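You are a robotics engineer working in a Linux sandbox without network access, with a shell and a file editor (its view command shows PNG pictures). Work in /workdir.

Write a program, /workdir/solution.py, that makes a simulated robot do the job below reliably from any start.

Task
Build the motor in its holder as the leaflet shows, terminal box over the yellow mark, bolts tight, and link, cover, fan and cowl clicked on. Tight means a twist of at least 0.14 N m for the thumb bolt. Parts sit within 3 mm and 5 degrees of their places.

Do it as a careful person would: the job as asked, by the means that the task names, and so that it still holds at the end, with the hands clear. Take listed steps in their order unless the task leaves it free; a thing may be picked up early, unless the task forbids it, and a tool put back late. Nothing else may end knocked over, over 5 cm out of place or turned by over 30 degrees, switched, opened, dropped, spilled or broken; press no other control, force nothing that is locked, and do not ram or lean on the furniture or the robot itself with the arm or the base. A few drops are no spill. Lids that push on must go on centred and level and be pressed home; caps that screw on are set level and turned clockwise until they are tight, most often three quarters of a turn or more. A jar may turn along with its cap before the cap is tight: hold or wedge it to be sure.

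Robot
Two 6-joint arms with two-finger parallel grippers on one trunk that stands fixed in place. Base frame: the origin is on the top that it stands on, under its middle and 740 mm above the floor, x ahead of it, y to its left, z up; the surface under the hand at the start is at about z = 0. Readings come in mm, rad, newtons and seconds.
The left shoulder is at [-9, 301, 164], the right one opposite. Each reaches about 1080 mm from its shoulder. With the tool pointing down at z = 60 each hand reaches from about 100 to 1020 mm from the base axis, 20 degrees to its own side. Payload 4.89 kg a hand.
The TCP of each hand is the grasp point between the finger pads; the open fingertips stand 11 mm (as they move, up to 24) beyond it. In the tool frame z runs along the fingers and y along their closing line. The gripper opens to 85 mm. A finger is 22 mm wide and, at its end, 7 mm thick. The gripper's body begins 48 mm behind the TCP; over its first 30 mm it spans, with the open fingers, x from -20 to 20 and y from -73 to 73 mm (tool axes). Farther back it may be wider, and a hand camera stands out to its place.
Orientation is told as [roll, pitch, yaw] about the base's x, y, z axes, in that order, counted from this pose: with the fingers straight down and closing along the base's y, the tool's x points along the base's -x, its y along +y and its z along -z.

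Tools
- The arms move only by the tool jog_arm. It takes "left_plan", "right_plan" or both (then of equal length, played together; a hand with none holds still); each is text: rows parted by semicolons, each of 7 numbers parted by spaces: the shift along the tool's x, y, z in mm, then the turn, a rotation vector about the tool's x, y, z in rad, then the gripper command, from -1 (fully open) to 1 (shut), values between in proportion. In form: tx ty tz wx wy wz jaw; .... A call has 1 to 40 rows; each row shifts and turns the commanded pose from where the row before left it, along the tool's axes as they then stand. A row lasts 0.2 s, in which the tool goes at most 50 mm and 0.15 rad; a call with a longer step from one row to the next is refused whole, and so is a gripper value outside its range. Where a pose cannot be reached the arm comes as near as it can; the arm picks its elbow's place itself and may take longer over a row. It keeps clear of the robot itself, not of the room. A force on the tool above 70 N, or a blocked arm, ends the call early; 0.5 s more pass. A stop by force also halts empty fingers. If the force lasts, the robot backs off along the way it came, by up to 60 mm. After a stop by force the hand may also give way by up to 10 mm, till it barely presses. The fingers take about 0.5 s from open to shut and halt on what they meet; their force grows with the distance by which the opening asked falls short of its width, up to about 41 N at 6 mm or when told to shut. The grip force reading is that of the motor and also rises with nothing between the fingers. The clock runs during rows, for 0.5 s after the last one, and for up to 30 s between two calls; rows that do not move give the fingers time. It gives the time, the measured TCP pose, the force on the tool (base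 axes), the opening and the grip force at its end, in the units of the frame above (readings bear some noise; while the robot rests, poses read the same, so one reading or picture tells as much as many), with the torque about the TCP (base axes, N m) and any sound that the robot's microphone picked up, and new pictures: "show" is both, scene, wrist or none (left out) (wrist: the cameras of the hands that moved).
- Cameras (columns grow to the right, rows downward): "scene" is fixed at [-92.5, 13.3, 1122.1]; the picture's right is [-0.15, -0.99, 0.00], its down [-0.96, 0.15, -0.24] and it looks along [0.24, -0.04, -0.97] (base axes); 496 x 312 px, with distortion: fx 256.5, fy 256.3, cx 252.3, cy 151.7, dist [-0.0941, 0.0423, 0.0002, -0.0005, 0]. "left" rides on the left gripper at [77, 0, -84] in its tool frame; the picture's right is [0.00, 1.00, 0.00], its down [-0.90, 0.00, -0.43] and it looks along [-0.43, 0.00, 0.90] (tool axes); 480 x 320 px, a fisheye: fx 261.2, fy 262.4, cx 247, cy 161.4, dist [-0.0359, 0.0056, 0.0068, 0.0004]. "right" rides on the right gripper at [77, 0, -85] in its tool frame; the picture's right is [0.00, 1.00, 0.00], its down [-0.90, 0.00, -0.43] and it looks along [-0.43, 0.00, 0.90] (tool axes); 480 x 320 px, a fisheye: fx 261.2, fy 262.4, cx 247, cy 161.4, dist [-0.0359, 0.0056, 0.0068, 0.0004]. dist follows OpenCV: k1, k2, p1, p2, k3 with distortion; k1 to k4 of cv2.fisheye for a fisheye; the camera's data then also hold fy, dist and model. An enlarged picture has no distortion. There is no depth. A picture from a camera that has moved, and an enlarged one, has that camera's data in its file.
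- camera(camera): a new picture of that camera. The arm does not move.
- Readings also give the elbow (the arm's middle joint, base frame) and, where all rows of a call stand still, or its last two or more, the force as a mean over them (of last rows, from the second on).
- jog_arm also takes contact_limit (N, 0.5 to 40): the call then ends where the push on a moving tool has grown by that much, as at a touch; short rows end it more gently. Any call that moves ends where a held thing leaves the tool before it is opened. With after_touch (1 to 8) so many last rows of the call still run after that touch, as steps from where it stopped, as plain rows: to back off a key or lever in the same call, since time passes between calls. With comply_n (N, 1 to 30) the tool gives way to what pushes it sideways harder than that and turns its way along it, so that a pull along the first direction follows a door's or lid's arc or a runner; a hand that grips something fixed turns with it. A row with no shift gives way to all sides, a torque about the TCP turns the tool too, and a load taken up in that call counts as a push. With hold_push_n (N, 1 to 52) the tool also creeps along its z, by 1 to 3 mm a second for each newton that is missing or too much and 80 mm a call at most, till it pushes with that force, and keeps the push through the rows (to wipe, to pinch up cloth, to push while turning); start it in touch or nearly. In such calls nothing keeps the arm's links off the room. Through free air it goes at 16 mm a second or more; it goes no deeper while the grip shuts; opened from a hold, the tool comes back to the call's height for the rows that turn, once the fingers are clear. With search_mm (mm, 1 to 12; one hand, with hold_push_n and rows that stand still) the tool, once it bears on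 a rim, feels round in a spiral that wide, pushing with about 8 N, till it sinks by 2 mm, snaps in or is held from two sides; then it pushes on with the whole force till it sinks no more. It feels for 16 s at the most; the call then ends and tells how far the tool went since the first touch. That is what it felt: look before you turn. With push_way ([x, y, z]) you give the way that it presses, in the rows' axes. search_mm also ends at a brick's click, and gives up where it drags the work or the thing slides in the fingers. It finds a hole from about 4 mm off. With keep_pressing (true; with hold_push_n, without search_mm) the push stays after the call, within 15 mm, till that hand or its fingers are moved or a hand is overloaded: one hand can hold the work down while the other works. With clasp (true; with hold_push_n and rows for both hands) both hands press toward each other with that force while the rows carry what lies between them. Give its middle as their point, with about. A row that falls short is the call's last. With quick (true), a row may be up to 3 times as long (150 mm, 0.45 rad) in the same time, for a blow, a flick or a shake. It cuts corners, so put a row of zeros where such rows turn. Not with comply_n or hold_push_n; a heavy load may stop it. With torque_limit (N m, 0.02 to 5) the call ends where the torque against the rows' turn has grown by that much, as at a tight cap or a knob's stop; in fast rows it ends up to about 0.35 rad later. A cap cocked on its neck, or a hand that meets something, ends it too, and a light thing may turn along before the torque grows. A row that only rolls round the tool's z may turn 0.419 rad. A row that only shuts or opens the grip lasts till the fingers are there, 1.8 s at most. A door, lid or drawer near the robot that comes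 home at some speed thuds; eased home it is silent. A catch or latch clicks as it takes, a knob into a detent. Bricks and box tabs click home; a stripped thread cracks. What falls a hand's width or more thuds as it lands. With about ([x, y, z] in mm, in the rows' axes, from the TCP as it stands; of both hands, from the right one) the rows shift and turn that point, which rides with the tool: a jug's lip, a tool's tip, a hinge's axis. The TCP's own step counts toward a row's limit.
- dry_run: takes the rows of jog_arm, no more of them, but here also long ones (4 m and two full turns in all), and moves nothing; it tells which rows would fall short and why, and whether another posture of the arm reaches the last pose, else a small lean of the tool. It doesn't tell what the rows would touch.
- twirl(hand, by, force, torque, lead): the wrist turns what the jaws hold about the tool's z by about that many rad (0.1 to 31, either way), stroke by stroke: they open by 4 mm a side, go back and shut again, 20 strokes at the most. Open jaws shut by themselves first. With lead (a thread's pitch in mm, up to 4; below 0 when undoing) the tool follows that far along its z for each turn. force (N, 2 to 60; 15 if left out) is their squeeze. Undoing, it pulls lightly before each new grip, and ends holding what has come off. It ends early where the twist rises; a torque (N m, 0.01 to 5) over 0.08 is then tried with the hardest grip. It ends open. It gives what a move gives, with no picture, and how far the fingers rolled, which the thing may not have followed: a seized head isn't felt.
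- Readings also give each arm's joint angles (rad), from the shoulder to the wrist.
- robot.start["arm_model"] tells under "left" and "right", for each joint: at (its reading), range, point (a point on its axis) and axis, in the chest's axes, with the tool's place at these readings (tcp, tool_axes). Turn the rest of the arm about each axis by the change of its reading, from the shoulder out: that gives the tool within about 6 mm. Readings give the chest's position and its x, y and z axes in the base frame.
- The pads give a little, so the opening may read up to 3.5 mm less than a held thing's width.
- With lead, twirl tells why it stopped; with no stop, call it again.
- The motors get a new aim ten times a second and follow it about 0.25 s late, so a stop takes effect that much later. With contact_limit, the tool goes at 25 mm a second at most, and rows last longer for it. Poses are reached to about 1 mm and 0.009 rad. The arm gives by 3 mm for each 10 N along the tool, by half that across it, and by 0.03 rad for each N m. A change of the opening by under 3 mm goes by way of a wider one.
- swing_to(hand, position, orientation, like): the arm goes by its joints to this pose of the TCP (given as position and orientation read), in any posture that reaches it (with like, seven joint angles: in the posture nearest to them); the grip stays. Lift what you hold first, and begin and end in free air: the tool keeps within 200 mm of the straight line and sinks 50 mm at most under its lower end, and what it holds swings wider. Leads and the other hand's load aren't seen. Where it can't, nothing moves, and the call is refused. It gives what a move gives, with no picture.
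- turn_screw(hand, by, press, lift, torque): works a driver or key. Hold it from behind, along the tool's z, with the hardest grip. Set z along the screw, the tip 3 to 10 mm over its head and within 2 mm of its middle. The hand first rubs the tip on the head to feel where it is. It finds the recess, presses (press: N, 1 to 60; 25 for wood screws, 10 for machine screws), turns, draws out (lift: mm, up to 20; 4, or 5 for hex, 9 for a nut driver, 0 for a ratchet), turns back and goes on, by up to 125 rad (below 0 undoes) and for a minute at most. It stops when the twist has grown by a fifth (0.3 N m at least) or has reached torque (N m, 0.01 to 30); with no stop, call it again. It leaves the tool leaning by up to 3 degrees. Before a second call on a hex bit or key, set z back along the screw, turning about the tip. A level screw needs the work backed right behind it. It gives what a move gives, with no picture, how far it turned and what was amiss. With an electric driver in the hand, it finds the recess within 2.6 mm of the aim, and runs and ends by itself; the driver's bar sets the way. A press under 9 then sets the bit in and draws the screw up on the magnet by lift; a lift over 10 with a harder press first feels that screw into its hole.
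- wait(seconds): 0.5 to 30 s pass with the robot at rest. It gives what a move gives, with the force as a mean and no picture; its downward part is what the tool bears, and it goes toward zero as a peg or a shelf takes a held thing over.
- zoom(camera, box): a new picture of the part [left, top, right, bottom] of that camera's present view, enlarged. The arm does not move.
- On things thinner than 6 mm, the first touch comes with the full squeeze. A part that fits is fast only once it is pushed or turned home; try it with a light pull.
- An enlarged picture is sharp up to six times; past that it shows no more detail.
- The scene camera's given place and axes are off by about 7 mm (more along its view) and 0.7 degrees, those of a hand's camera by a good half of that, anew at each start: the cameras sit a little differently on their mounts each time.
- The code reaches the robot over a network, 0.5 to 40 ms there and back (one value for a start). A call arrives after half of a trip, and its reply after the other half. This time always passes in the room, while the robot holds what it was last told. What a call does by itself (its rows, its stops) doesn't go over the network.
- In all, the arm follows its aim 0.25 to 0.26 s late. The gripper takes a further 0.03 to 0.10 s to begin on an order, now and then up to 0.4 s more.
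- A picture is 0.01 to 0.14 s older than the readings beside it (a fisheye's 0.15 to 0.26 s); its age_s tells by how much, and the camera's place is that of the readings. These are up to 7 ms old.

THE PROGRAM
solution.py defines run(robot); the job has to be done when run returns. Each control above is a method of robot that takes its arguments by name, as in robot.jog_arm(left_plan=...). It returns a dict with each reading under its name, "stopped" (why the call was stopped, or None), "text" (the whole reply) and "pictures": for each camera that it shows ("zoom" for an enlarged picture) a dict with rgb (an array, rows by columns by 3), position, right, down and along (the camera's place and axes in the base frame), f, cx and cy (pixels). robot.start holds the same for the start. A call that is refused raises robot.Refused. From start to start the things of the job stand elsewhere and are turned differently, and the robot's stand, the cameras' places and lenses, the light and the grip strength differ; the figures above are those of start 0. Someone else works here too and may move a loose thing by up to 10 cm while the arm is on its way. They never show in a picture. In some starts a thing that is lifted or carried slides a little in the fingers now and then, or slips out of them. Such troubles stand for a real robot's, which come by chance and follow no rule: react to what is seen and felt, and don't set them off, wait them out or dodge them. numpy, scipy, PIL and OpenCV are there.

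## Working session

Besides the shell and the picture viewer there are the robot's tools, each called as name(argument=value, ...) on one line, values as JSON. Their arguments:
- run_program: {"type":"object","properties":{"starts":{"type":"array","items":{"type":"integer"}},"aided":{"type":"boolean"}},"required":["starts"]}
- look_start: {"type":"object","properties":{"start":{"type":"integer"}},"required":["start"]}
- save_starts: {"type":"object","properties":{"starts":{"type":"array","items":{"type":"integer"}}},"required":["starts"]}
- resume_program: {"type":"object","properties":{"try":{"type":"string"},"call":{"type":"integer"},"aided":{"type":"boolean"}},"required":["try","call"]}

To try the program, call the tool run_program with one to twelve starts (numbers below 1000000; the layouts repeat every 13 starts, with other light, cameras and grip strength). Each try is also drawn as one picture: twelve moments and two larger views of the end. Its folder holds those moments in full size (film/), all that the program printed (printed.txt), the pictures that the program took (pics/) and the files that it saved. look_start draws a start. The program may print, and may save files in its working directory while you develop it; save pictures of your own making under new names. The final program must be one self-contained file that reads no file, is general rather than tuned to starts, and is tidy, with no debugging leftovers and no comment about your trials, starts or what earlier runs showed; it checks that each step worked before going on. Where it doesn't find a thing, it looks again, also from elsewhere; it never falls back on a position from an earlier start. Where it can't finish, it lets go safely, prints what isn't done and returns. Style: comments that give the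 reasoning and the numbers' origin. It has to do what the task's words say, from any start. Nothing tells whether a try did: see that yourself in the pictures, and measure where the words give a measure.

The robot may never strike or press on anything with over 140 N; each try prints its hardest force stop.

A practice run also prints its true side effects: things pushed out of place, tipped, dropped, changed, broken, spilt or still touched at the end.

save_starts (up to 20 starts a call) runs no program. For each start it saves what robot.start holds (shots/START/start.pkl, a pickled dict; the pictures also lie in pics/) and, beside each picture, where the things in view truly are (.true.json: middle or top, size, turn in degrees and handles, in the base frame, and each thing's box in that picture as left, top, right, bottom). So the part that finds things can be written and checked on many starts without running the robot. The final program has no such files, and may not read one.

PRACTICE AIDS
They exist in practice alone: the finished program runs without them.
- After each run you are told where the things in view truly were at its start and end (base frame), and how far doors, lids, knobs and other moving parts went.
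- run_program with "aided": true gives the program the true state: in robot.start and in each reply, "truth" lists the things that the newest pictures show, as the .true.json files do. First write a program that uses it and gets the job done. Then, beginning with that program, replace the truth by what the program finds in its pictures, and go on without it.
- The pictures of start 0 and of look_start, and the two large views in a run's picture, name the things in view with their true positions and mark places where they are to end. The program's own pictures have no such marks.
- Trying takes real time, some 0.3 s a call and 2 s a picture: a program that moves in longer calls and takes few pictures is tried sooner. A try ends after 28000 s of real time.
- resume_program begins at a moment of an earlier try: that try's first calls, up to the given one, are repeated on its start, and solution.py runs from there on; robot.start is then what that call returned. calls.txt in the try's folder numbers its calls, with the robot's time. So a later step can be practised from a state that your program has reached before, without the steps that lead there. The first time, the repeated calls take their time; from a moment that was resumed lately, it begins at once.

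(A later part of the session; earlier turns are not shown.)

run_program(starts=[62,63,64,65,66,67,68,69,70,71,72,73])

```text
start 62: the program ran to its end; ended at 693 s after 433 calls; force stops 0; side effects: none; picture: runs/042_start62/film.png
truly, at the start (base frame, mm): drive shield middle [150.0, 128.0, 9.0], turned -66.0 degrees; ball bearing middle [223.0, 299.0, 17.0], turned -81.0 degrees; small stator middle [265.0, 162.0, 20.0], turned -82.0 degrees; rotor middle [281.0, -251.0, 58.0], turned -115.0 degrees; spacer sleeve middle [325.0, 315.0, 18.0], turned -81.0 degrees; ball bearing middle [274.0, 307.0, 17.0], turned -81.0 degrees; rear shield middle [25.0, -142.0, 13.0], turned -122.0 degrees; thumb bolt middle [305.0, -200.0, 42.0], turned -115.0 degrees; thumb bolt middle [257.0, -301.0, 42.0], turned -115.0 degrees; delta link middle [17.0, 166.0, 10.0], turned -84.0 degrees; terminal cover middle [148.0, 220.0, 13.0], turned -105.0 degrees; fan middle [135.0, -173.0, 9.0], turned -67.0 degrees; fan cowl middle [91.0, -287.0, 13.0], turned -88.0 degrees; leaflet middle [508.0, -43.0, 133.0], turned -88.0 degrees; safety goggles middle [528.0, -490.0, 37.0], turned -105.0 degrees; drilled block middle [281.0, -251.0, 17.0], turned -115.0 degrees
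truly, at the end (base frame, mm): drive shield middle [198.0, -30.0, 43.0], turned -89.0 degrees; ball bearing middle [198.0, -29.0, 52.0], turned -81.0 degrees; small stator middle [186.0, -30.0, 68.0], turned -89.0 degrees; rotor middle [198.0, -29.0, 68.0], turned -114.0 degrees; spacer sleeve middle [198.0, -29.0, 83.0], turned -78.0 degrees; ball bearing middle [198.0, -29.0, 92.0], turned -80.0 degrees; rear shield middle [198.0, -30.0, 97.0], turned -90.0 degrees; thumb bolt middle [199.0, -70.0, 82.0], turned -136.0 degrees; thumb bolt middle [198.0, 10.0, 82.0], turned 155.0 degrees; delta link middle [157.0, -30.0, 77.0], turned -90.0 degrees; terminal cover middle [157.0, -30.0, 79.0], turned -89.0 degrees; fan middle [198.0, -29.0, 115.0], turned -67.0 degrees; fan cowl middle [198.0, -30.0, 117.0], turned -88.0 degrees; drilled block middle [281.0, -251.0, 17.0], turned -115.0 degrees; leaflet middle [508.0, -43.0, 133.0], turned -88.0 degrees
drive shield: fitted
first bearing: fitted
stator: fitted
link: fitted
cover: fitted
rotor: fitted
sleeve: fitted
second bearing: fitted
rear shield: fitted
first bolt: fitted
second bolt: fitted
bolts: tight
fan: fitted
cowl: fitted
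The motor is built.

start 63: the program ran to its end; ended at 696 s after 424 calls; force stops 0; side effects: none; picture: runs/042_start63/film.png
truly, at the start (base frame, mm): drive shield middle [258.0, -54.0, 9.0], turned 126.0 degrees; ball bearing middle [87.0, -173.0, 17.0], turned 95.0 degrees; small stator middle [114.0, -50.0, 20.0], turned 99.0 degrees; rotor middle [4.0, 207.0, 58.0], turned 83.0 degrees; ball bearing middle [35.0, -178.0, 17.0], turned 95.0 degrees; rear shield middle [286.0, 276.0, 13.0], turned 73.0 degrees; thumb bolt middle [-3.0, 151.0, 42.0], turned 83.0 degrees; thumb bolt middle [11.0, 262.0, 42.0], turned 83.0 degrees; delta link middle [216.0, -212.0, 10.0], turned 104.0 degrees; terminal cover middle [209.0, -164.0, 13.0], turned 93.0 degrees; fan middle [160.0, 277.0, 9.0], turned 120.0 degrees; fan cowl middle [228.0, 441.0, 13.0], turned 111.0 degrees
truly, at the end (base frame, mm): drive shield middle [102.0, 130.0, 43.0], turned 90.0 degrees; small stator middle [114.0, 130.0, 68.0], turned 90.0 degrees; rear shield middle [102.0, 129.0, 97.0], turned 90.0 degrees; thumb bolt middle [102.0, 170.0, 82.0], turned 59.0 degrees; thumb bolt middle [102.0, 90.0, 82.0], turned 26.0 degrees; terminal cover middle [143.0, 130.0, 79.0], turned 90.0 degrees; fan middle [101.0, 129.0, 115.0], turned 117.0 degrees; fan cowl middle [102.0, 129.0, 117.0], turned 51.0 degrees; drilled block middle [4.0, 207.0, 17.0], turned 83.0 degrees; leaflet middle [-166.0, 25.0, 133.0], turned 90.0 degrees; bearing plate middle [35.0, -178.0, 9.0], turned 95.0 degrees
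drive shield: fitted
first bearing: fitted
stator: fitted
link: fitted
cover: fitted
rotor: fitted
sleeve: fitted
second bearing: fitted
rear shield: fitted
first bolt: fitted
second bolt: fitted
bolts: tight
fan: fitted
cowl: fitted
The motor is built.

start 64: the program ran to its end; ended at 859 s after 500 calls; force stops 0; side effects: none; picture: runs/042_start64/film.png
truly, at the start (base frame, mm): drive shield middle [35.0, 127.0, 9.0], turned -66.0 degrees; ball bearing middle [270.0, 216.0, 17.0], turned -72.0 degrees; small stator middle [172.0, 156.0, 20.0], turned -95.0 degrees; rotor middle [268.0, -234.0, 58.0], turned -83.0 degrees; spacer sleeve middle [369.0, 248.0, 18.0], turned -72.0 degrees; ball bearing middle [319.0, 232.0, 17.0], turned -72.0 degrees; rear shield middle [14.0, -116.0, 13.0], turned -106.0 degrees; thumb bolt middle [261.0, -179.0, 42.0], turned -83.0 degrees; thumb bolt middle [275.0, -290.0, 42.0], turned -83.0 degrees; terminal cover middle [162.0, 267.0, 13.0], turned -123.0 degrees; fan middle [165.0, -213.0, 9.0], turned -103.0 degrees; fan cowl middle [66.0, -247.0, 13.0], turned -66.0 degrees; safety goggles middle [528.0, -490.0, 37.0], turned -105.0 degrees; leaflet middle [459.0, -98.0, 133.0], turned -96.0 degrees; bearing plate middle [319.0, 232.0, 9.0], turned -72.0 degrees
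truly, at the end (base frame, mm): drive shield middle [198.0, -30.0, 43.0], turned -89.0 degrees; ball bearing middle [198.0, -29.0, 92.0], turned -76.0 degrees; small stator middle [185.0, -29.0, 68.0], turned -89.0 degrees; rotor middle [198.0, -29.0, 68.0], turned -83.0 degrees; spacer sleeve middle [198.0, -29.0, 83.0], turned -76.0 degrees; ball bearing middle [198.0, -29.0, 52.0], turned -79.0 degrees; rear shield middle [198.0, -29.0, 97.0], turned -89.0 degrees; thumb bolt middle [197.0, 10.0, 82.0], turned -139.0 degrees; thumb bolt middle [199.0, -70.0, 82.0], turned -100.0 degrees; terminal cover middle [157.0, -30.0, 79.0], turned -89.0 degrees; fan middle [198.0, -29.0, 115.0], turned -109.0 degrees; fan cowl middle [198.0, -29.0, 117.0], turned -66.0 degrees; leaflet middle [459.0, -98.0, 133.0], turned -96.0 degrees; drilled block middle [268.0, -234.0, 17.0], turned -83.0 degrees; bearing plate middle [320.0, 232.0, 9.0], turned -72.0 degrees
drive shield: fitted
first bearing: fitted
stator: fitted
link: it is not where it was seen
link: fitted
cover: fitted
rotor: fitted
sleeve: fitted
second bearing: fitted
rear shield: fitted
first bolt: fitted
second bolt: fitted
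bolts: tight
fan: fitted
cowl: fitted
The motor is built.

start 65: the program ran to its end; ended at 687 s after 440 calls; force stops 0; side effects: none; picture: runs/042_start65/film.png
truly, at the start (base frame, mm): drive shield middle [79.0, 100.0, 9.0], turned -81.0 degrees; ball bearing middle [273.0, 279.0, 17.0], turned -101.0 degrees; small stator middle [214.0, 134.0, 20.0], turned -71.0 degrees; rotor middle [343.0, -231.0, 58.0], turned -91.0 degrees; spacer sleeve middle [376.0, 260.0, 18.0], turned -101.0 degrees; ball bearing middle [324.0, 270.0, 17.0], turned -101.0 degrees; rear shield middle [74.0, -129.0, 13.0], turned -110.0 degrees; thumb bolt middle [344.0, -175.0, 42.0], turned -91.0 degrees; thumb bolt middle [342.0, -287.0, 42.0], turned -91.0 degrees; terminal cover middle [123.0, 265.0, 13.0], turned -126.0 degrees; fan middle [186.0, -231.0, 9.0], turned -96.0 degrees; fan cowl middle [232.0, -339.0, 13.0], turned -60.0 degrees; leaflet middle [515.0, -84.0, 133.0], turned -87.0 degrees; safety goggles middle [528.0, -490.0, 37.0], turned -105.0 degrees; drilled block middle [343.0, -231.0, 17.0], turned -91.0 degrees; bearing plate middle [324.0, 270.0, 9.0], turned -101.0 degrees
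truly, at the end (base frame, mm): drive shield middle [198.0, -30.0, 43.0], turned -90.0 degrees; ball bearing middle [198.0, -30.0, 52.0], turned -100.0 degrees; small stator middle [186.0, -30.0, 68.0], turned -90.0 degrees; rotor middle [198.0, -30.0, 68.0], turned -89.0 degrees; spacer sleeve middle [198.0, -30.0, 83.0], turned -95.0 degrees; ball bearing middle [198.0, -30.0, 92.0], turned -98.0 degrees; rear shield middle [198.0, -30.0, 97.0], turned -90.0 degrees; thumb bolt middle [199.0, -70.0, 82.0], turned -113.0 degrees; thumb bolt middle [198.0, 10.0, 82.0], turned 179.0 degrees; terminal cover middle [157.0, -30.0, 79.0], turned -89.0 degrees; fan middle [198.0, -30.0, 115.0], turned -97.0 degrees; fan cowl middle [198.0, -30.0, 117.0], turned -60.0 degrees; drilled block middle [343.0, -231.0, 17.0], turned -91.0 degrees; leaflet middle [515.0, -84.0, 133.0], turned -87.0 degrees; bearing plate middle [324.0, 270.0, 9.0], turned -101.0 degrees
drive shield: fitted
first bearing: fitted
stator: fitted
link: fitted
cover: fitted
rotor: fitted
sleeve: fitted
second bearing: fitted
rear shield: fitted
first bolt: fitted
second bolt: fitted
bolts: tight
fan: fitted
cowl: fitted
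The motor is built.

start 66: the program ran to its end; ended at 1230 s after 666 calls; force stops 0; side effects: none; picture: runs/042_start66/film.png
truly, at the start (base frame, mm): drive shield middle [9.0, 135.0, 9.0], turned -91.0 degrees; ball bearing middle [221.0, 331.0, 17.0], turned -79.0 degrees; small stator middle [291.0, 198.0, 20.0], turned -80.0 degrees; rotor middle [288.0, -152.0, 58.0], turned -108.0 degrees; spacer sleeve middle [323.0, 350.0, 18.0], turned -79.0 degrees; ball bearing middle [272.0, 340.0, 17.0], turned -79.0 degrees; rear shield middle [29.0, -140.0, 13.0], turned -86.0 degrees; thumb bolt middle [305.0, -99.0, 42.0], turned -108.0 degrees; thumb bolt middle [271.0, -206.0, 42.0], turned -108.0 degrees; delta link middle [159.0, 206.0, 10.0], turned -79.0 degrees; terminal cover middle [74.0, 211.0, 13.0], turned -99.0 degrees; fan middle [99.0, -171.0, 9.0], turned -93.0 degrees; fan cowl middle [183.0, -325.0, 13.0], turned -63.0 degrees; safety goggles middle [528.0, -440.0, 37.0], turned -105.0 degrees; leaflet middle [508.0, 61.0, 133.0], turned -96.0 degrees; drilled block middle [288.0, -152.0, 17.0], turned -108.0 degrees
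truly, at the end (base frame, mm): drive shield middle [198.0, 20.0, 43.0], turned -90.0 degrees; ball bearing middle [199.0, 20.0, 52.0], turned -74.0 degrees; small stator middle [186.0, 20.0, 68.0], turned -89.0 degrees; rotor middle [199.0, 19.0, 68.0], turned -107.0 degrees; spacer sleeve middle [198.0, 20.0, 83.0], turned 61.0 degrees; ball bearing middle [198.0, 20.0, 92.0], turned -77.0 degrees; rear shield middle [198.0, 20.0, 97.0], turned -90.0 degrees; thumb bolt middle [199.0, -20.0, 82.0], turned -137.0 degrees; thumb bolt middle [198.0, 60.0, 82.0], turned -168.0 degrees; delta link middle [157.0, 19.0, 77.0], turned -91.0 degrees; terminal cover middle [157.0, 19.0, 79.0], turned -89.0 degrees; fan middle [199.0, 19.0, 115.0], turned -64.0 degrees; fan cowl middle [198.0, 20.0, 117.0], turned -33.0 degrees; drilled block middle [288.0, -152.0, 17.0], turned -108.0 degrees; leaflet middle [508.0, 61.0, 133.0], turned -96.0 degrees; bearing plate middle [272.0, 341.0, 9.0], turned -80.0 degrees
drive shield: fitted
first bearing: it is not in the fingers (0.1 mm)
first bearing: fitted
stator: it is not where it was seen
stator: it was not found
stator: stopped in row 9 (right hand): the held thing left the tool; the commanded pose is now the measured one
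stator: fitted
link: fitted
cover: fitted
rotor: fitted
sleeve: it is not in the fingers (0.1 mm)
sleeve: the fingers met something
sleeve: the fingers met something
sleeve: fitted
second bearing: fitted
rear shield: fitted
first bolt: fitted
second bolt: fitted
bolts: tight
fan: fitted
cowl: fitted
The motor is built.

start 67: the program ran to its end; ended at 930 s after 548 calls; force stops 0; side effects: none; picture: runs/042_start67/film.png
truly, at the start (base frame, mm): drive shield middle [5.0, 111.0, 9.0], turned -87.0 degrees; ball bearing middle [280.0, 269.0, 17.0], turned -75.0 degrees; small stator middle [187.0, 140.0, 20.0], turned -55.0 degrees; rotor middle [306.0, -216.0, 58.0], turned -106.0 degrees; spacer sleeve middle [381.0, 295.0, 18.0], turned -75.0 degrees; ball bearing middle [330.0, 282.0, 17.0], turned -75.0 degrees; rear shield middle [28.0, -182.0, 13.0], turned -113.0 degrees; thumb bolt middle [322.0, -162.0, 42.0], turned -106.0 degrees; thumb bolt middle [290.0, -270.0, 42.0], turned -106.0 degrees; delta link middle [123.0, 303.0, 10.0], turned -51.0 degrees; terminal cover middle [144.0, 248.0, 13.0], turned -73.0 degrees; fan middle [131.0, -174.0, 9.0], turned -76.0 degrees; fan cowl middle [239.0, -375.0, 13.0], turned -94.0 degrees; leaflet middle [514.0, -26.0, 133.0], turned -92.0 degrees; safety goggles middle [528.0, -490.0, 37.0], turned -105.0 degrees
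truly, at the end (base frame, mm): drive shield middle [198.0, -30.0, 43.0], turned -89.0 degrees; ball bearing middle [198.0, -30.0, 52.0], turned -72.0 degrees; small stator middle [186.0, -30.0, 68.0], turned -89.0 degrees; rotor middle [198.0, -29.0, 68.0], turned -102.0 degrees; spacer sleeve middle [198.0, -30.0, 83.0], turned -168.0 degrees; ball bearing middle [198.0, -30.0, 92.0], turned -72.0 degrees; rear shield middle [198.0, -30.0, 97.0], turned -89.0 degrees; thumb bolt middle [199.0, -70.0, 82.0], turned -138.0 degrees; thumb bolt middle [198.0, 10.0, 82.0], turned -166.0 degrees; terminal cover middle [157.0, -30.0, 79.0], turned -89.0 degrees; fan middle [198.0, -29.0, 115.0], turned -44.0 degrees; fan cowl middle [198.0, -30.0, 117.0], turned -94.0 degrees; drilled block middle [306.0, -216.0, 17.0], turned -107.0 degrees; leaflet middle [514.0, -26.0, 133.0], turned -92.0 degrees
drive shield: fitted
first bearing: fitted
stator: fitted
link: fitted
cover: fitted
rotor: fitted
sleeve: stopped in row 15 (right hand): the held thing left the tool; the commanded pose is now the measured one
sleeve: it was not found
sleeve: fitted
second bearing: fitted
rear shield: fitted
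first bolt: fitted
second bolt: fitted
bolts: tight
fan: fitted
cowl: fitted
The motor is built.

start 68: the program ran to its end; ended at 693 s after 424 calls; force stops 0; side effects: none; picture: runs/042_start68/film.png
truly, at the start (base frame, mm): drive shield middle [33.0, 140.0, 9.0], turned -96.0 degrees; ball bearing middle [228.0, 260.0, 17.0], turned -95.0 degrees; small stator middle [214.0, 134.0, 20.0], turned -64.0 degrees; rotor middle [323.0, -218.0, 58.0], turned -99.0 degrees; spacer sleeve middle [331.0, 251.0, 18.0], turned -95.0 degrees; ball bearing middle [279.0, 255.0, 17.0], turned -95.0 degrees; thumb bolt middle [332.0, -163.0, 42.0], turned -99.0 degrees; thumb bolt middle [314.0, -274.0, 42.0], turned -99.0 degrees; delta link middle [63.0, 248.0, 10.0], turned -93.0 degrees; terminal cover middle [124.0, 221.0, 13.0], turned -78.0 degrees; fan middle [168.0, -205.0, 9.0], turned -108.0 degrees; fan cowl middle [214.0, -317.0, 13.0], turned -56.0 degrees; leaflet middle [512.0, 2.0, 133.0], turned -96.0 degrees; safety goggles middle [528.0, -490.0, 37.0], turned -105.0 degrees; drilled block middle [323.0, -218.0, 17.0], turned -99.0 degrees
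truly, at the end (base frame, mm): drive shield middle [198.0, -30.0, 43.0], turned -91.0 degrees; ball bearing middle [198.0, -31.0, 92.0], turned -93.0 degrees; small stator middle [185.0, -31.0, 68.0], turned -91.0 degrees; rotor middle [198.0, -31.0, 68.0], turned -100.0 degrees; spacer sleeve middle [198.0, -30.0, 83.0], turned -99.0 degrees; ball bearing middle [198.0, -31.0, 52.0], turned -93.0 degrees; rear shield middle [198.0, -31.0, 97.0], turned -91.0 degrees; thumb bolt middle [198.0, -70.0, 82.0], turned -132.0 degrees; thumb bolt middle [199.0, 10.0, 82.0], turned -166.0 degrees; terminal cover middle [157.0, -30.0, 79.0], turned -91.0 degrees; fan middle [198.0, -31.0, 115.0], turned -108.0 degrees; fan cowl middle [198.0, -31.0, 117.0], turned -55.0 degrees; drilled block middle [323.0, -218.0, 17.0], turned -99.0 degrees; leaflet middle [512.0, 2.0, 133.0], turned -96.0 degrees; bearing plate middle [279.0, 255.0, 9.0], turned -95.0 degrees
drive shield: fitted
first bearing: fitted
stator: fitted
link: fitted
cover: fitted
rotor: fitted
sleeve: fitted
second bearing: fitted
rear shield: fitted
first bolt: fitted
second bolt: fitted
bolts: tight
fan: fitted
cowl: fitted
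The motor is built.

start 69: the program ran to its end; ended at 864 s after 514 calls; force stops 0; side effects: none; picture: runs/042_start69/film.png
truly, at the start (base frame, mm): drive shield middle [99.0, 143.0, 9.0], turned -77.0 degrees; ball bearing middle [223.0, 240.0, 17.0], turned -85.0 degrees; small stator middle [280.0, 119.0, 20.0], turned -76.0 degrees; rotor middle [351.0, -135.0, 58.0], turned -64.0 degrees; spacer sleeve middle [326.0, 249.0, 18.0], turned -85.0 degrees; ball bearing middle [274.0, 244.0, 17.0], turned -85.0 degrees; rear shield middle [20.0, -174.0, 13.0], turned -86.0 degrees; thumb bolt middle [327.0, -85.0, 42.0], turned -64.0 degrees; thumb bolt middle [376.0, -186.0, 42.0], turned -64.0 degrees; delta link middle [11.0, 184.0, 10.0], turned -48.0 degrees; terminal cover middle [39.0, 249.0, 13.0], turned -82.0 degrees; fan middle [205.0, -178.0, 9.0], turned -74.0 degrees; fan cowl middle [133.0, -292.0, 13.0], turned -92.0 degrees; leaflet middle [531.0, -22.0, 133.0], turned -89.0 degrees; safety goggles middle [528.0, -490.0, 37.0], turned -105.0 degrees; drilled block middle [351.0, -135.0, 17.0], turned -64.0 degrees
truly, at the end (base frame, mm): drive shield middle [198.0, -30.0, 43.0], turned -90.0 degrees; ball bearing middle [197.0, -31.0, 92.0], turned -90.0 degrees; small stator middle [185.0, -31.0, 68.0], turned -89.0 degrees; rotor middle [197.0, -31.0, 68.0], turned -73.0 degrees; spacer sleeve middle [197.0, -30.0, 83.0], turned -95.0 degrees; ball bearing middle [198.0, -31.0, 52.0], turned -91.0 degrees; rear shield middle [198.0, -31.0, 97.0], turned -90.0 degrees; thumb bolt middle [198.0, 10.0, 82.0], turned -99.0 degrees; thumb bolt middle [198.0, -70.0, 82.0], turned -86.0 degrees; terminal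 cover middle [157.0, -31.0, 79.0], turned -89.0 degrees; fan middle [197.0, -31.0, 115.0], turned -69.0 degrees; fan cowl middle [198.0, -31.0, 117.0], turned -92.0 degrees; drilled block middle [351.0, -135.0, 17.0], turned -64.0 degrees; leaflet middle [531.0, -22.0, 133.0], turned -89.0 degrees; bearing plate middle [274.0, 244.0, 9.0], turned -85.0 degrees
drive shield: fitted
first bearing: fitted
stator: stopped in row 8 (left hand): the held thing left the tool; the commanded pose is now the measured one
stator: fitted
link: fitted
cover: fitted
rotor: fitted
sleeve: fitted
second bearing: fitted
rear shield: fitted
first bolt: fitted
second bolt: fitted
bolts: tight
fan: it is not where it was seen
fan: fitted
cowl: fitted
The motor is built.

start 70: the program ran to its end; ended at 713 s after 441 calls; force stops 0; side effects: none; picture: runs/042_start70/film.png
truly, at the start (base frame, mm): drive shield middle [115.0, 101.0, 9.0], turned -64.0 degrees; ball bearing middle [249.0, 248.0, 17.0], turned -66.0 degrees; small stator middle [247.0, 118.0, 20.0], turned -85.0 degrees; rotor middle [253.0, -204.0, 58.0], turned -76.0 degrees; spacer sleeve middle [344.0, 290.0, 18.0], turned -66.0 degrees; ball bearing middle [297.0, 269.0, 17.0], turned -66.0 degrees; rear shield middle [36.0, -200.0, 13.0], turned -78.0 degrees; thumb bolt middle [239.0, -150.0, 42.0], turned -76.0 degrees; thumb bolt middle [266.0, -258.0, 42.0], turned -76.0 degrees; delta link middle [18.0, 145.0, 10.0], turned -103.0 degrees; terminal cover middle [115.0, 259.0, 13.0], turned -86.0 degrees; fan middle [156.0, -214.0, 9.0], turned -54.0 degrees; fan cowl middle [175.0, -349.0, 13.0], turned -61.0 degrees; leaflet middle [478.0, -57.0, 133.0], turned -77.0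 degrees; safety goggles middle [528.0, -490.0, 37.0], turned -105.0 degrees; drilled block middle [253.0, -204.0, 17.0], turned -76.0 degrees
truly, at the end (base frame, mm): drive shield middle [198.0, -30.0, 43.0], turned -90.0 degrees; ball bearing middle [198.0, -30.0, 52.0], turned -69.0 degrees; small stator middle [186.0, -30.0, 68.0], turned -89.0 degrees; rotor middle [198.0, -30.0, 68.0], turned -73.0 degrees; spacer sleeve middle [198.0, -30.0, 83.0], turned -64.0 degrees; ball bearing middle [198.0, -30.0, 92.0], turned -63.0 degrees; rear shield middle [198.0, -30.0, 97.0], turned -90.0 degrees; thumb bolt middle [198.0, 10.0, 82.0], turned -135.0 degrees; thumb bolt middle [198.0, -70.0, 82.0], turned -93.0 degrees; delta link middle [157.0, -30.0, 77.0], turned -89.0 degrees; terminal cover middle [157.0, -30.0, 79.0], turned 91.0 degrees; fan middle [198.0, -30.0, 115.0], turned -53.0 degrees; fan cowl middle [198.0, -30.0, 117.0], turned -31.0 degrees; drilled block middle [253.0, -204.0, 17.0], turned -76.0 degrees; leaflet middle [478.0, -57.0, 133.0], turned -77.0 degrees; bearing plate middle [297.0, 269.0, 9.0], turned -66.0 degrees
drive shield: fitted
first bearing: fitted
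stator: fitted
link: fitted
cover: fitted
rotor: fitted
sleeve: fitted
second bearing: fitted
rear shield: fitted
first bolt: fitted
second bolt: fitted
bolts: tight
fan: fitted
cowl: fitted
The motor is built.

start 71: the program ran to its end; ended at 744 s after 450 calls; force stops 0; side effects: none; picture: runs/042_start71/film.png
truly, at the start (base frame, mm): drive shield middle [25.0, 166.0, 9.0], turned -109.0 degrees; ball bearing middle [191.0, 340.0, 17.0], turned -87.0 degrees; small stator middle [207.0, 181.0, 20.0], turned -73.0 degrees; rotor middle [348.0, -92.0, 58.0], turned -82.0 degrees; spacer sleeve middle [295.0, 345.0, 18.0], turned -87.0 degrees; ball bearing middle [243.0, 342.0, 17.0], turned -87.0 degrees; rear shield middle [13.0, -171.0, 13.0], turned -104.0 degrees; thumb bolt middle [340.0, -36.0, 42.0], turned -82.0 degrees; thumb bolt middle [355.0, -147.0, 42.0], turned -82.0 degrees; delta link middle [118.0, 203.0, 10.0], turned -104.0 degrees; terminal cover middle [86.0, 292.0, 13.0], turned -81.0 degrees; fan middle [120.0, -172.0, 9.0], turned -127.0 degrees; fan cowl middle [234.0, -317.0, 13.0], turned -89.0 degrees; safety goggles middle [528.0, -440.0, 37.0], turned -105.0 degrees; leaflet middle [504.0, -1.0, 133.0], turned -88.0 degrees; drilled block middle [347.0, -92.0, 17.0], turned -82.0 degrees
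truly, at the end (base frame, mm): drive shield middle [198.0, 20.0, 43.0], turned -90.0 degrees; ball bearing middle [199.0, 20.0, 52.0], turned -89.0 degrees; small stator middle [186.0, 20.0, 68.0], turned -90.0 degrees; rotor middle [199.0, 20.0, 68.0], turned -76.0 degrees; spacer sleeve middle [199.0, 20.0, 83.0], turned -79.0 degrees; ball bearing middle [199.0, 20.0, 92.0], turned -81.0 degrees; rear shield middle [198.0, 20.0, 97.0], turned 91.0 degrees; thumb bolt middle [198.0, 60.0, 82.0], turned -143.0 degrees; thumb bolt middle [199.0, -20.0, 82.0], turned -108.0 degrees; delta link middle [157.0, 20.0, 77.0], turned -89.0 degrees; terminal cover middle [157.0, 20.0, 79.0], turned -90.0 degrees; fan middle [199.0, 20.0, 115.0], turned -97.0 degrees; fan cowl middle [198.0, 20.0, 117.0], turned -89.0 degrees; drilled block middle [347.0, -92.0, 17.0], turned -83.0 degrees; leaflet middle [504.0, -1.0, 133.0], turned -88.0 degrees; bearing plate middle [243.0, 342.0, 9.0], turned -87.0 degrees
drive shield: fitted
first bearing: fitted
stator: fitted
link: fitted
cover: fitted
rotor: fitted
sleeve: fitted
second bearing: fitted
rear shield: fitted
first bolt: fitted
second bolt: fitted
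bolts: tight
fan: fitted
cowl: fitted
The motor is built.

start 72: the program ran to its end; ended at 683 s after 427 calls; force stops 0; side effects: none; picture: runs/042_start72/film.png
truly, at the start (base frame, mm): drive shield middle [66.0, 153.0, 9.0], turned -70.0 degrees; ball bearing middle [201.0, 392.0, 17.0], turned -89.0 degrees; small stator middle [218.0, 221.0, 20.0], turned -72.0 degrees; rotor middle [279.0, -54.0, 58.0], turned -127.0 degrees; spacer sleeve middle [305.0, 395.0, 18.0], turned -89.0 degrees; ball bearing middle [253.0, 393.0, 17.0], turned -89.0 degrees; rear shield middle [59.0, -111.0, 13.0], turned -109.0 degrees; thumb bolt middle [313.0, -9.0, 42.0], turned -127.0 degrees; thumb bolt middle [246.0, -99.0, 42.0], turned -127.0 degrees; delta link middle [137.0, 254.0, 10.0], turned -60.0 degrees; terminal cover middle [126.0, 304.0, 13.0], turned -78.0 degrees; fan middle [155.0, -147.0, 9.0], turned -65.0 degrees; fan cowl middle [183.0, -267.0, 13.0], turned -121.0 degrees; leaflet middle [478.0, 138.0, 133.0], turned -94.0 degrees; safety goggles middle [528.0, -390.0, 37.0], turned -105.0 degrees; drilled block middle [279.0, -54.0, 17.0], turned -127.0 degrees
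truly, at the end (base frame, mm): drive shield middle [198.0, 70.0, 43.0], turned -90.0 degrees; ball bearing middle [199.0, 69.0, 92.0], turned -89.0 degrees; small stator middle [186.0, 69.0, 68.0], turned -90.0 degrees; rotor middle [199.0, 69.0, 68.0], turned -128.0 degrees; spacer sleeve middle [199.0, 70.0, 83.0], turned -89.0 degrees; ball bearing middle [199.0, 70.0, 52.0], turned -90.0 degrees; rear shield middle [199.0, 69.0, 97.0], turned -90.0 degrees; thumb bolt middle [198.0, 30.0, 82.0], turned -160.0 degrees; thumb bolt middle [198.0, 110.0, 82.0], turned 141.0 degrees; delta link middle [157.0, 69.0, 77.0], turned -89.0 degrees; terminal cover middle [157.0, 69.0, 79.0], turned -90.0 degrees; fan middle [199.0, 69.0, 115.0], turned -36.0 degrees; fan cowl middle [199.0, 69.0, 117.0], turned -122.0 degrees; drilled block middle [279.0, -54.0, 17.0], turned -127.0 degrees; leaflet middle [478.0, 138.0, 133.0], turned -94.0 degrees; bearing plate middle [253.0, 393.0, 9.0], turned -89.0 degrees
drive shield: fitted
first bearing: fitted
stator: fitted
link: fitted
cover: fitted
rotor: fitted
sleeve: fitted
second bearing: fitted
rear shield: fitted
first bolt: fitted
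second bolt: fitted
bolts: tight
fan: fitted
cowl: fitted
The motor is built.

start 73: the program ran to its end; ended at 702 s after 438 calls; force stops 0; side effects: none; picture: runs/042_start73/film.png
truly, at the start (base frame, mm): drive shield middle [174.0, 227.0, 9.0], turned -109.0 degrees; ball bearing middle [249.0, 363.0, 17.0], turned -91.0 degrees; small stator middle [290.0, 256.0, 20.0], turned -92.0 degrees; rotor middle [284.0, -159.0, 58.0], turned -117.0 degrees; spacer sleeve middle [353.0, 361.0, 18.0], turned -91.0 degrees; ball bearing middle [301.0, 362.0, 17.0], turned -91.0 degrees; rear shield middle [77.0, -121.0, 13.0], turned -99.0 degrees; thumb bolt middle [309.0, -109.0, 42.0], turned -117.0 degrees; thumb bolt middle [259.0, -209.0, 42.0], turned -117.0 degrees; terminal cover middle [18.0, 219.0, 13.0], turned -85.0 degrees; fan middle [174.0, -66.0, 9.0], turned -84.0 degrees; fan cowl middle [33.0, -235.0, 13.0], turned -78.0 degrees; leaflet middle [497.0, 1.0, 133.0], turned -86.0 degrees; safety goggles middle [528.0, -390.0, 37.0], turned -105.0 degrees; drilled block middle [284.0, -159.0, 17.0], turned -117.0 degrees; bearing plate middle [301.0, 362.0, 9.0], turned -91.0 degrees
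truly, at the end (base frame, mm): drive shield middle [198.0, 70.0, 43.0], turned -89.0 degrees; ball bearing middle [198.0, 70.0, 52.0], turned -89.0 degrees; small stator middle [186.0, 70.0, 68.0], turned -89.0 degrees; rotor middle [198.0, 70.0, 68.0], turned -117.0 degrees; spacer sleeve middle [198.0, 69.0, 83.0], turned -92.0 degrees; ball bearing middle [198.0, 70.0, 92.0], turned -91.0 degrees; rear shield middle [198.0, 71.0, 97.0], turned -90.0 degrees; thumb bolt middle [199.0, 30.0, 82.0], turned -139.0 degrees; thumb bolt middle [198.0, 110.0, 82.0], turned -145.0 degrees; terminal cover middle [157.0, 70.0, 79.0], turned -90.0 degrees; fan middle [198.0, 70.0, 115.0], turned -53.0 degrees; fan cowl middle [198.0, 71.0, 117.0], turned -79.0 degrees; leaflet middle [497.0, 1.0, 133.0], turned -86.0 degrees; drilled block middle [284.0, -159.0, 17.0], turned -117.0 degrees; bearing plate middle [301.0, 362.0, 9.0], turned -91.0 degrees
drive shield: fitted
first bearing: fitted
stator: fitted
link: fitted
cover: fitted
rotor: fitted
sleeve: fitted
second bearing: fitted
rear shield: fitted
first bolt: fitted
second bolt: fitted
bolts: tight
fan: fitted
cowl: fitted
The motor is built.
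```

```bash
cd /workdir && ls runs/042_start66 runs/042_start66/film && grep -n -i twirl runs/042_start66/calls.txt | cut -c1-250; head -3 runs/042_start66/calls.txt | cut -c1-250; cmp solution.py old/clean_v9.py && echo same
```

```text
runs/042_start66:
calls.txt
film
film.png
pics
printed.txt
solution.py

runs/042_start66/film:
00_0s.png
01_44s.png
02_88s.png
03_133s.png
04_169s.png
05_245s.png
06_325s.png
07_518s.png
08_656s.png
09_911s.png
10_1065s.png
11_1230s.png
598:598 1107.7 s twirl
608:608 1141.3 s twirl
615:615 1159.8 s twirl
1 1.7 s jog_arm
2 3.2 s jog_arm
3 8.2 s jog_arm
same
```

View /workdir/runs/042_start66/film.png

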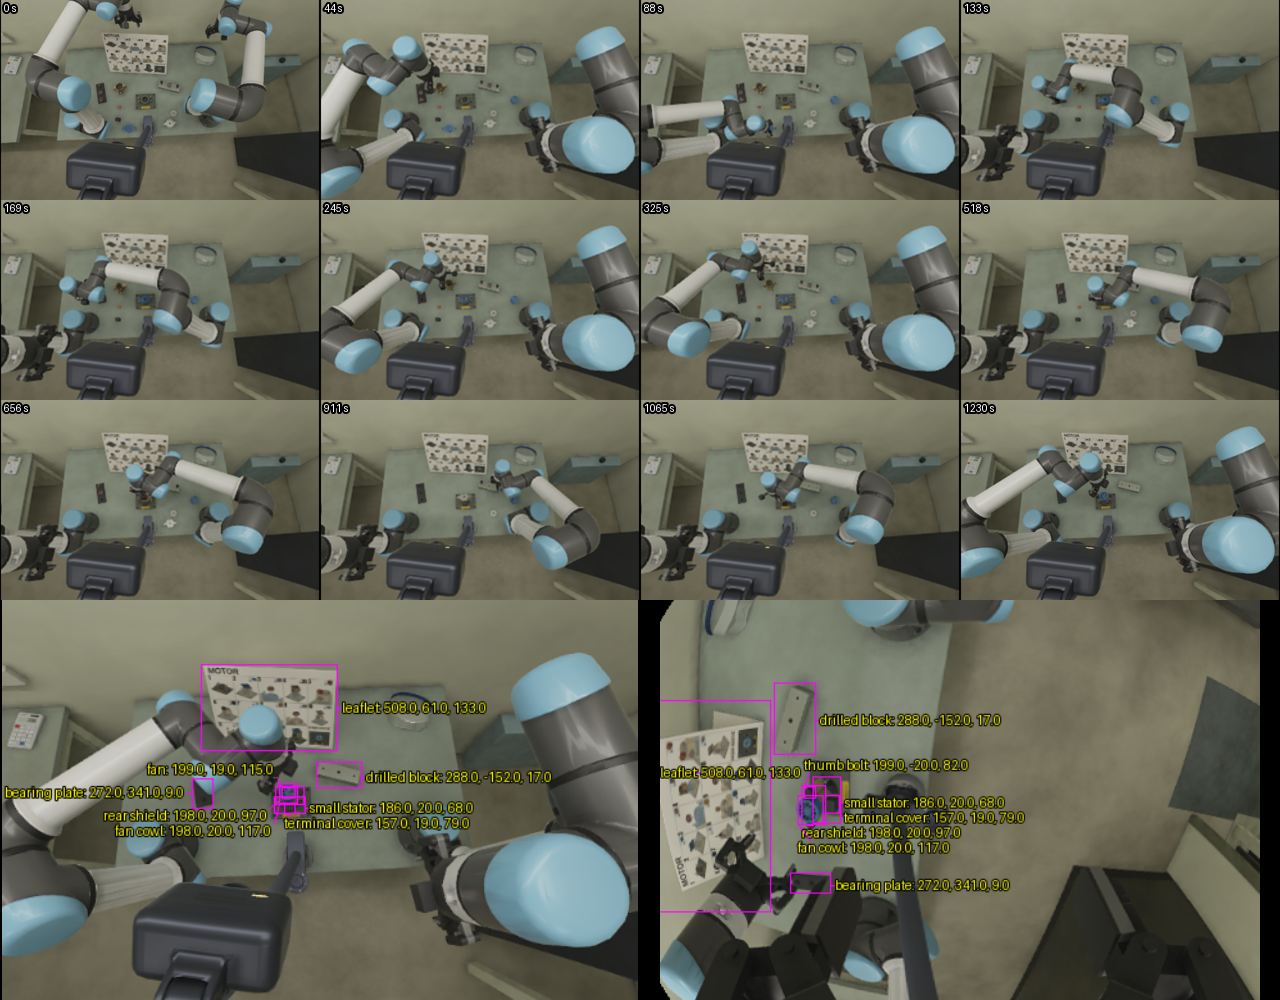

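```bash
cd /workdir && python - <<'E'
import glob,cv2,numpy as np
def tile(f,t,n):
    im=cv2.resize(cv2.imread(f),(n,n),interpolation=cv2.INTER_AREA);cv2.putText(im,t,(4,18),0,.6,(0,255,255),2);return im
T=[tile(sorted(glob.glob(f'runs/042_start{s}/pics/*.png'))[-1],str(s),300) for s in range(62,74)]
cv2.imwrite('tmp/end12.png',np.vstack([np.hstack(T[i:i+4]) for i in (0,4,8)]))
F=sorted(glob.glob('runs/042_start63/pics/*.png'));print(len(F),F[-3:])
G=F[-1::-4][:12][::-1]
T=[tile(f,f.split('/')[-1][:3],300) for f in G]
cv2.imwrite('tmp/steps63.png',np.vstack([np.hstack(T[i:i+4]) for i in (0,4,8)]))
E
for s in $(seq 62 73); do echo "$s: twirls $(grep -c twirl runs/042_start$s/calls.txt) | $(grep -v -E ': fitted|bolts: tight' runs/042_start$s/printed.txt | cut -c1-70 | tr '\n' '|')"; done
```

```text
71 ['runs/042_start63/pics/456_zoom.png', 'runs/042_start63/pics/459_zoom.png', 'runs/042_start63/pics/468_zoom.png']
62: twirls 3 | The motor is built.|
63: twirls 3 | The motor is built.|
64: twirls 3 | link: it is not where it was seen|The motor is built.|
65: twirls 3 | The motor is built.|
66: twirls 3 | first bearing: it is not in the fingers (0.1 mm)|stator: it is not where it was seen|stator: it was not found|stator: stopped in row 9 (right hand): the held thing left the tool; t|sleeve: it is not in the fingers (0.1 mm)|sleeve: the fingers met something|sleeve: the fingers met something|The motor is built.|
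67: twirls 3 | sleeve: stopped in row 15 (right hand): the held thing left the tool; |sleeve: it was not found|The motor is built.|
68: twirls 4 | The motor is built.|
69: twirls 3 | stator: stopped in row 8 (left hand): the held thing left the tool; th|fan: it is not where it was seen|The motor is built.|
70: twirls 3 | The motor is built.|
71: twirls 3 | The motor is built.|
72: twirls 3 | The motor is built.|
73: twirls 3 | The motor is built.|
```

View /workdir/tmp/end12.png

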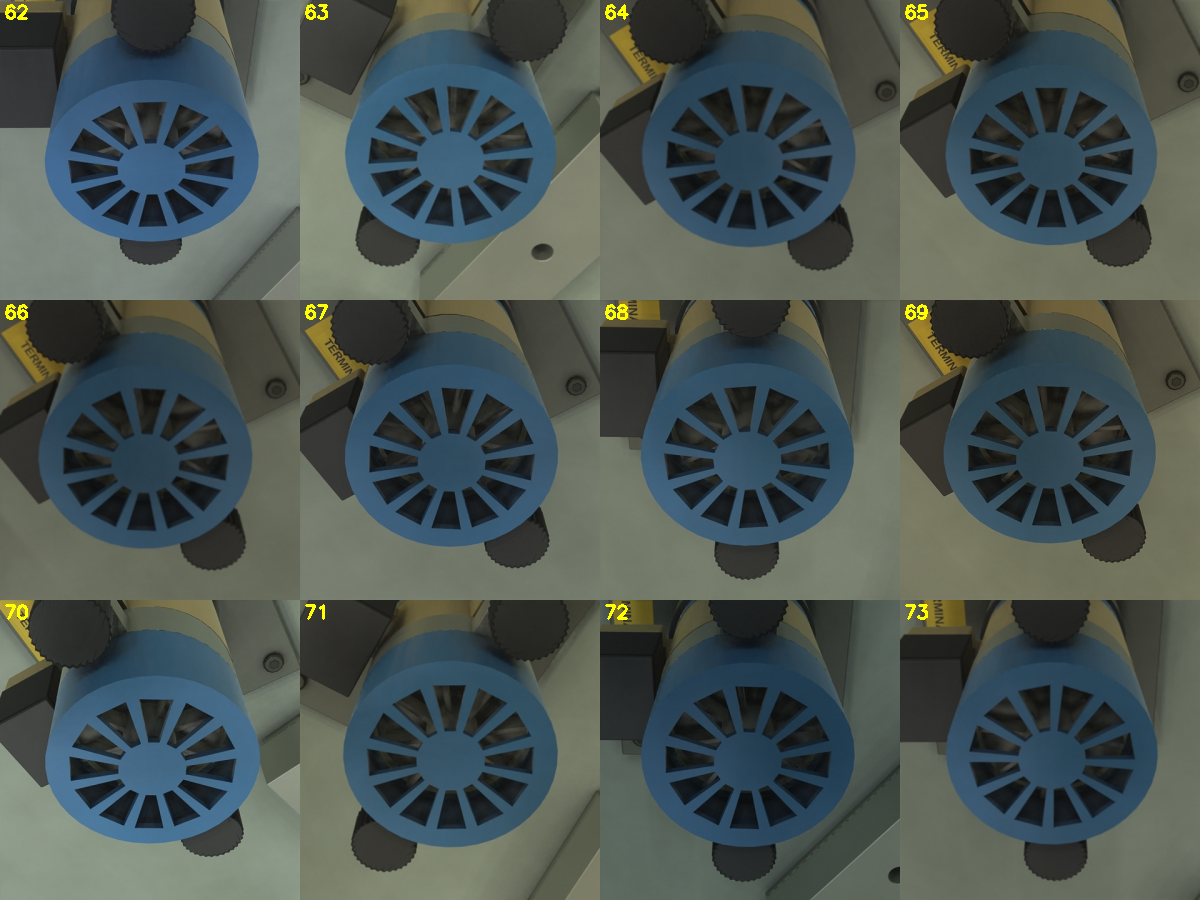

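View /workdir/tmp/steps63.png

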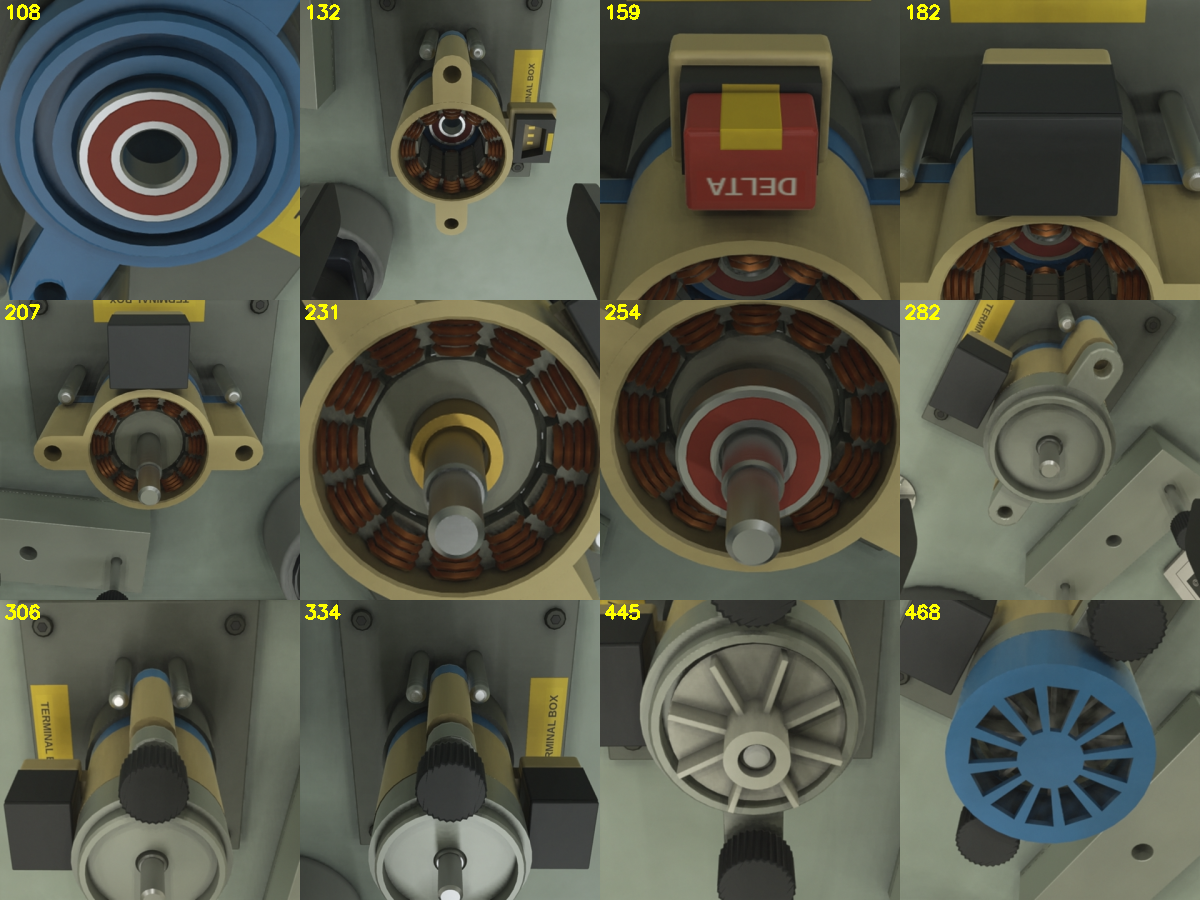

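```bash
cd /workdir && python - <<'E'
import glob,cv2,numpy as np
def tile(f,t,n):
    im=cv2.resize(cv2.imread(f),(n,n),interpolation=cv2.INTER_AREA);im=cv2.convertScaleAbs(im,alpha=1.5);cv2.putText(im,t,(4,16),0,.5,(0,255,255),2);return im
F=sorted(glob.glob('runs/042_start66/pics/*.png'));print(len(F))
G=F[23:31]+F[-24-32:-24]
T=[tile(f,f.split('/')[-1][:3],180) for f in G]
cv2.imwrite('tmp/a.png',np.vstack([np.hstack(T[i:i+8]) for i in range(0,40,8)]))
E
```

```text
144
```

View /workdir/tmp/a.png

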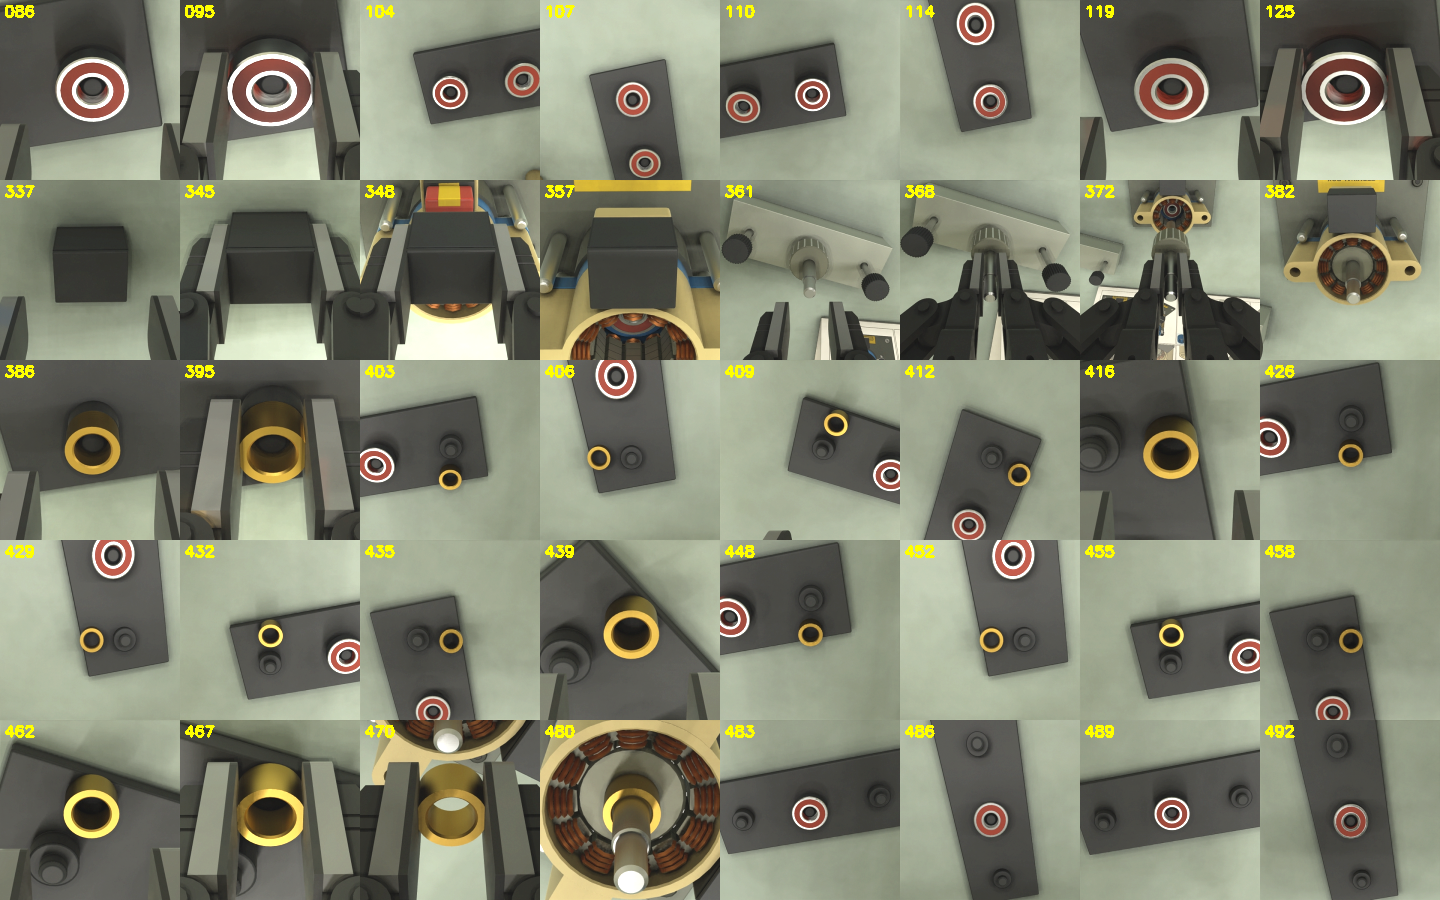

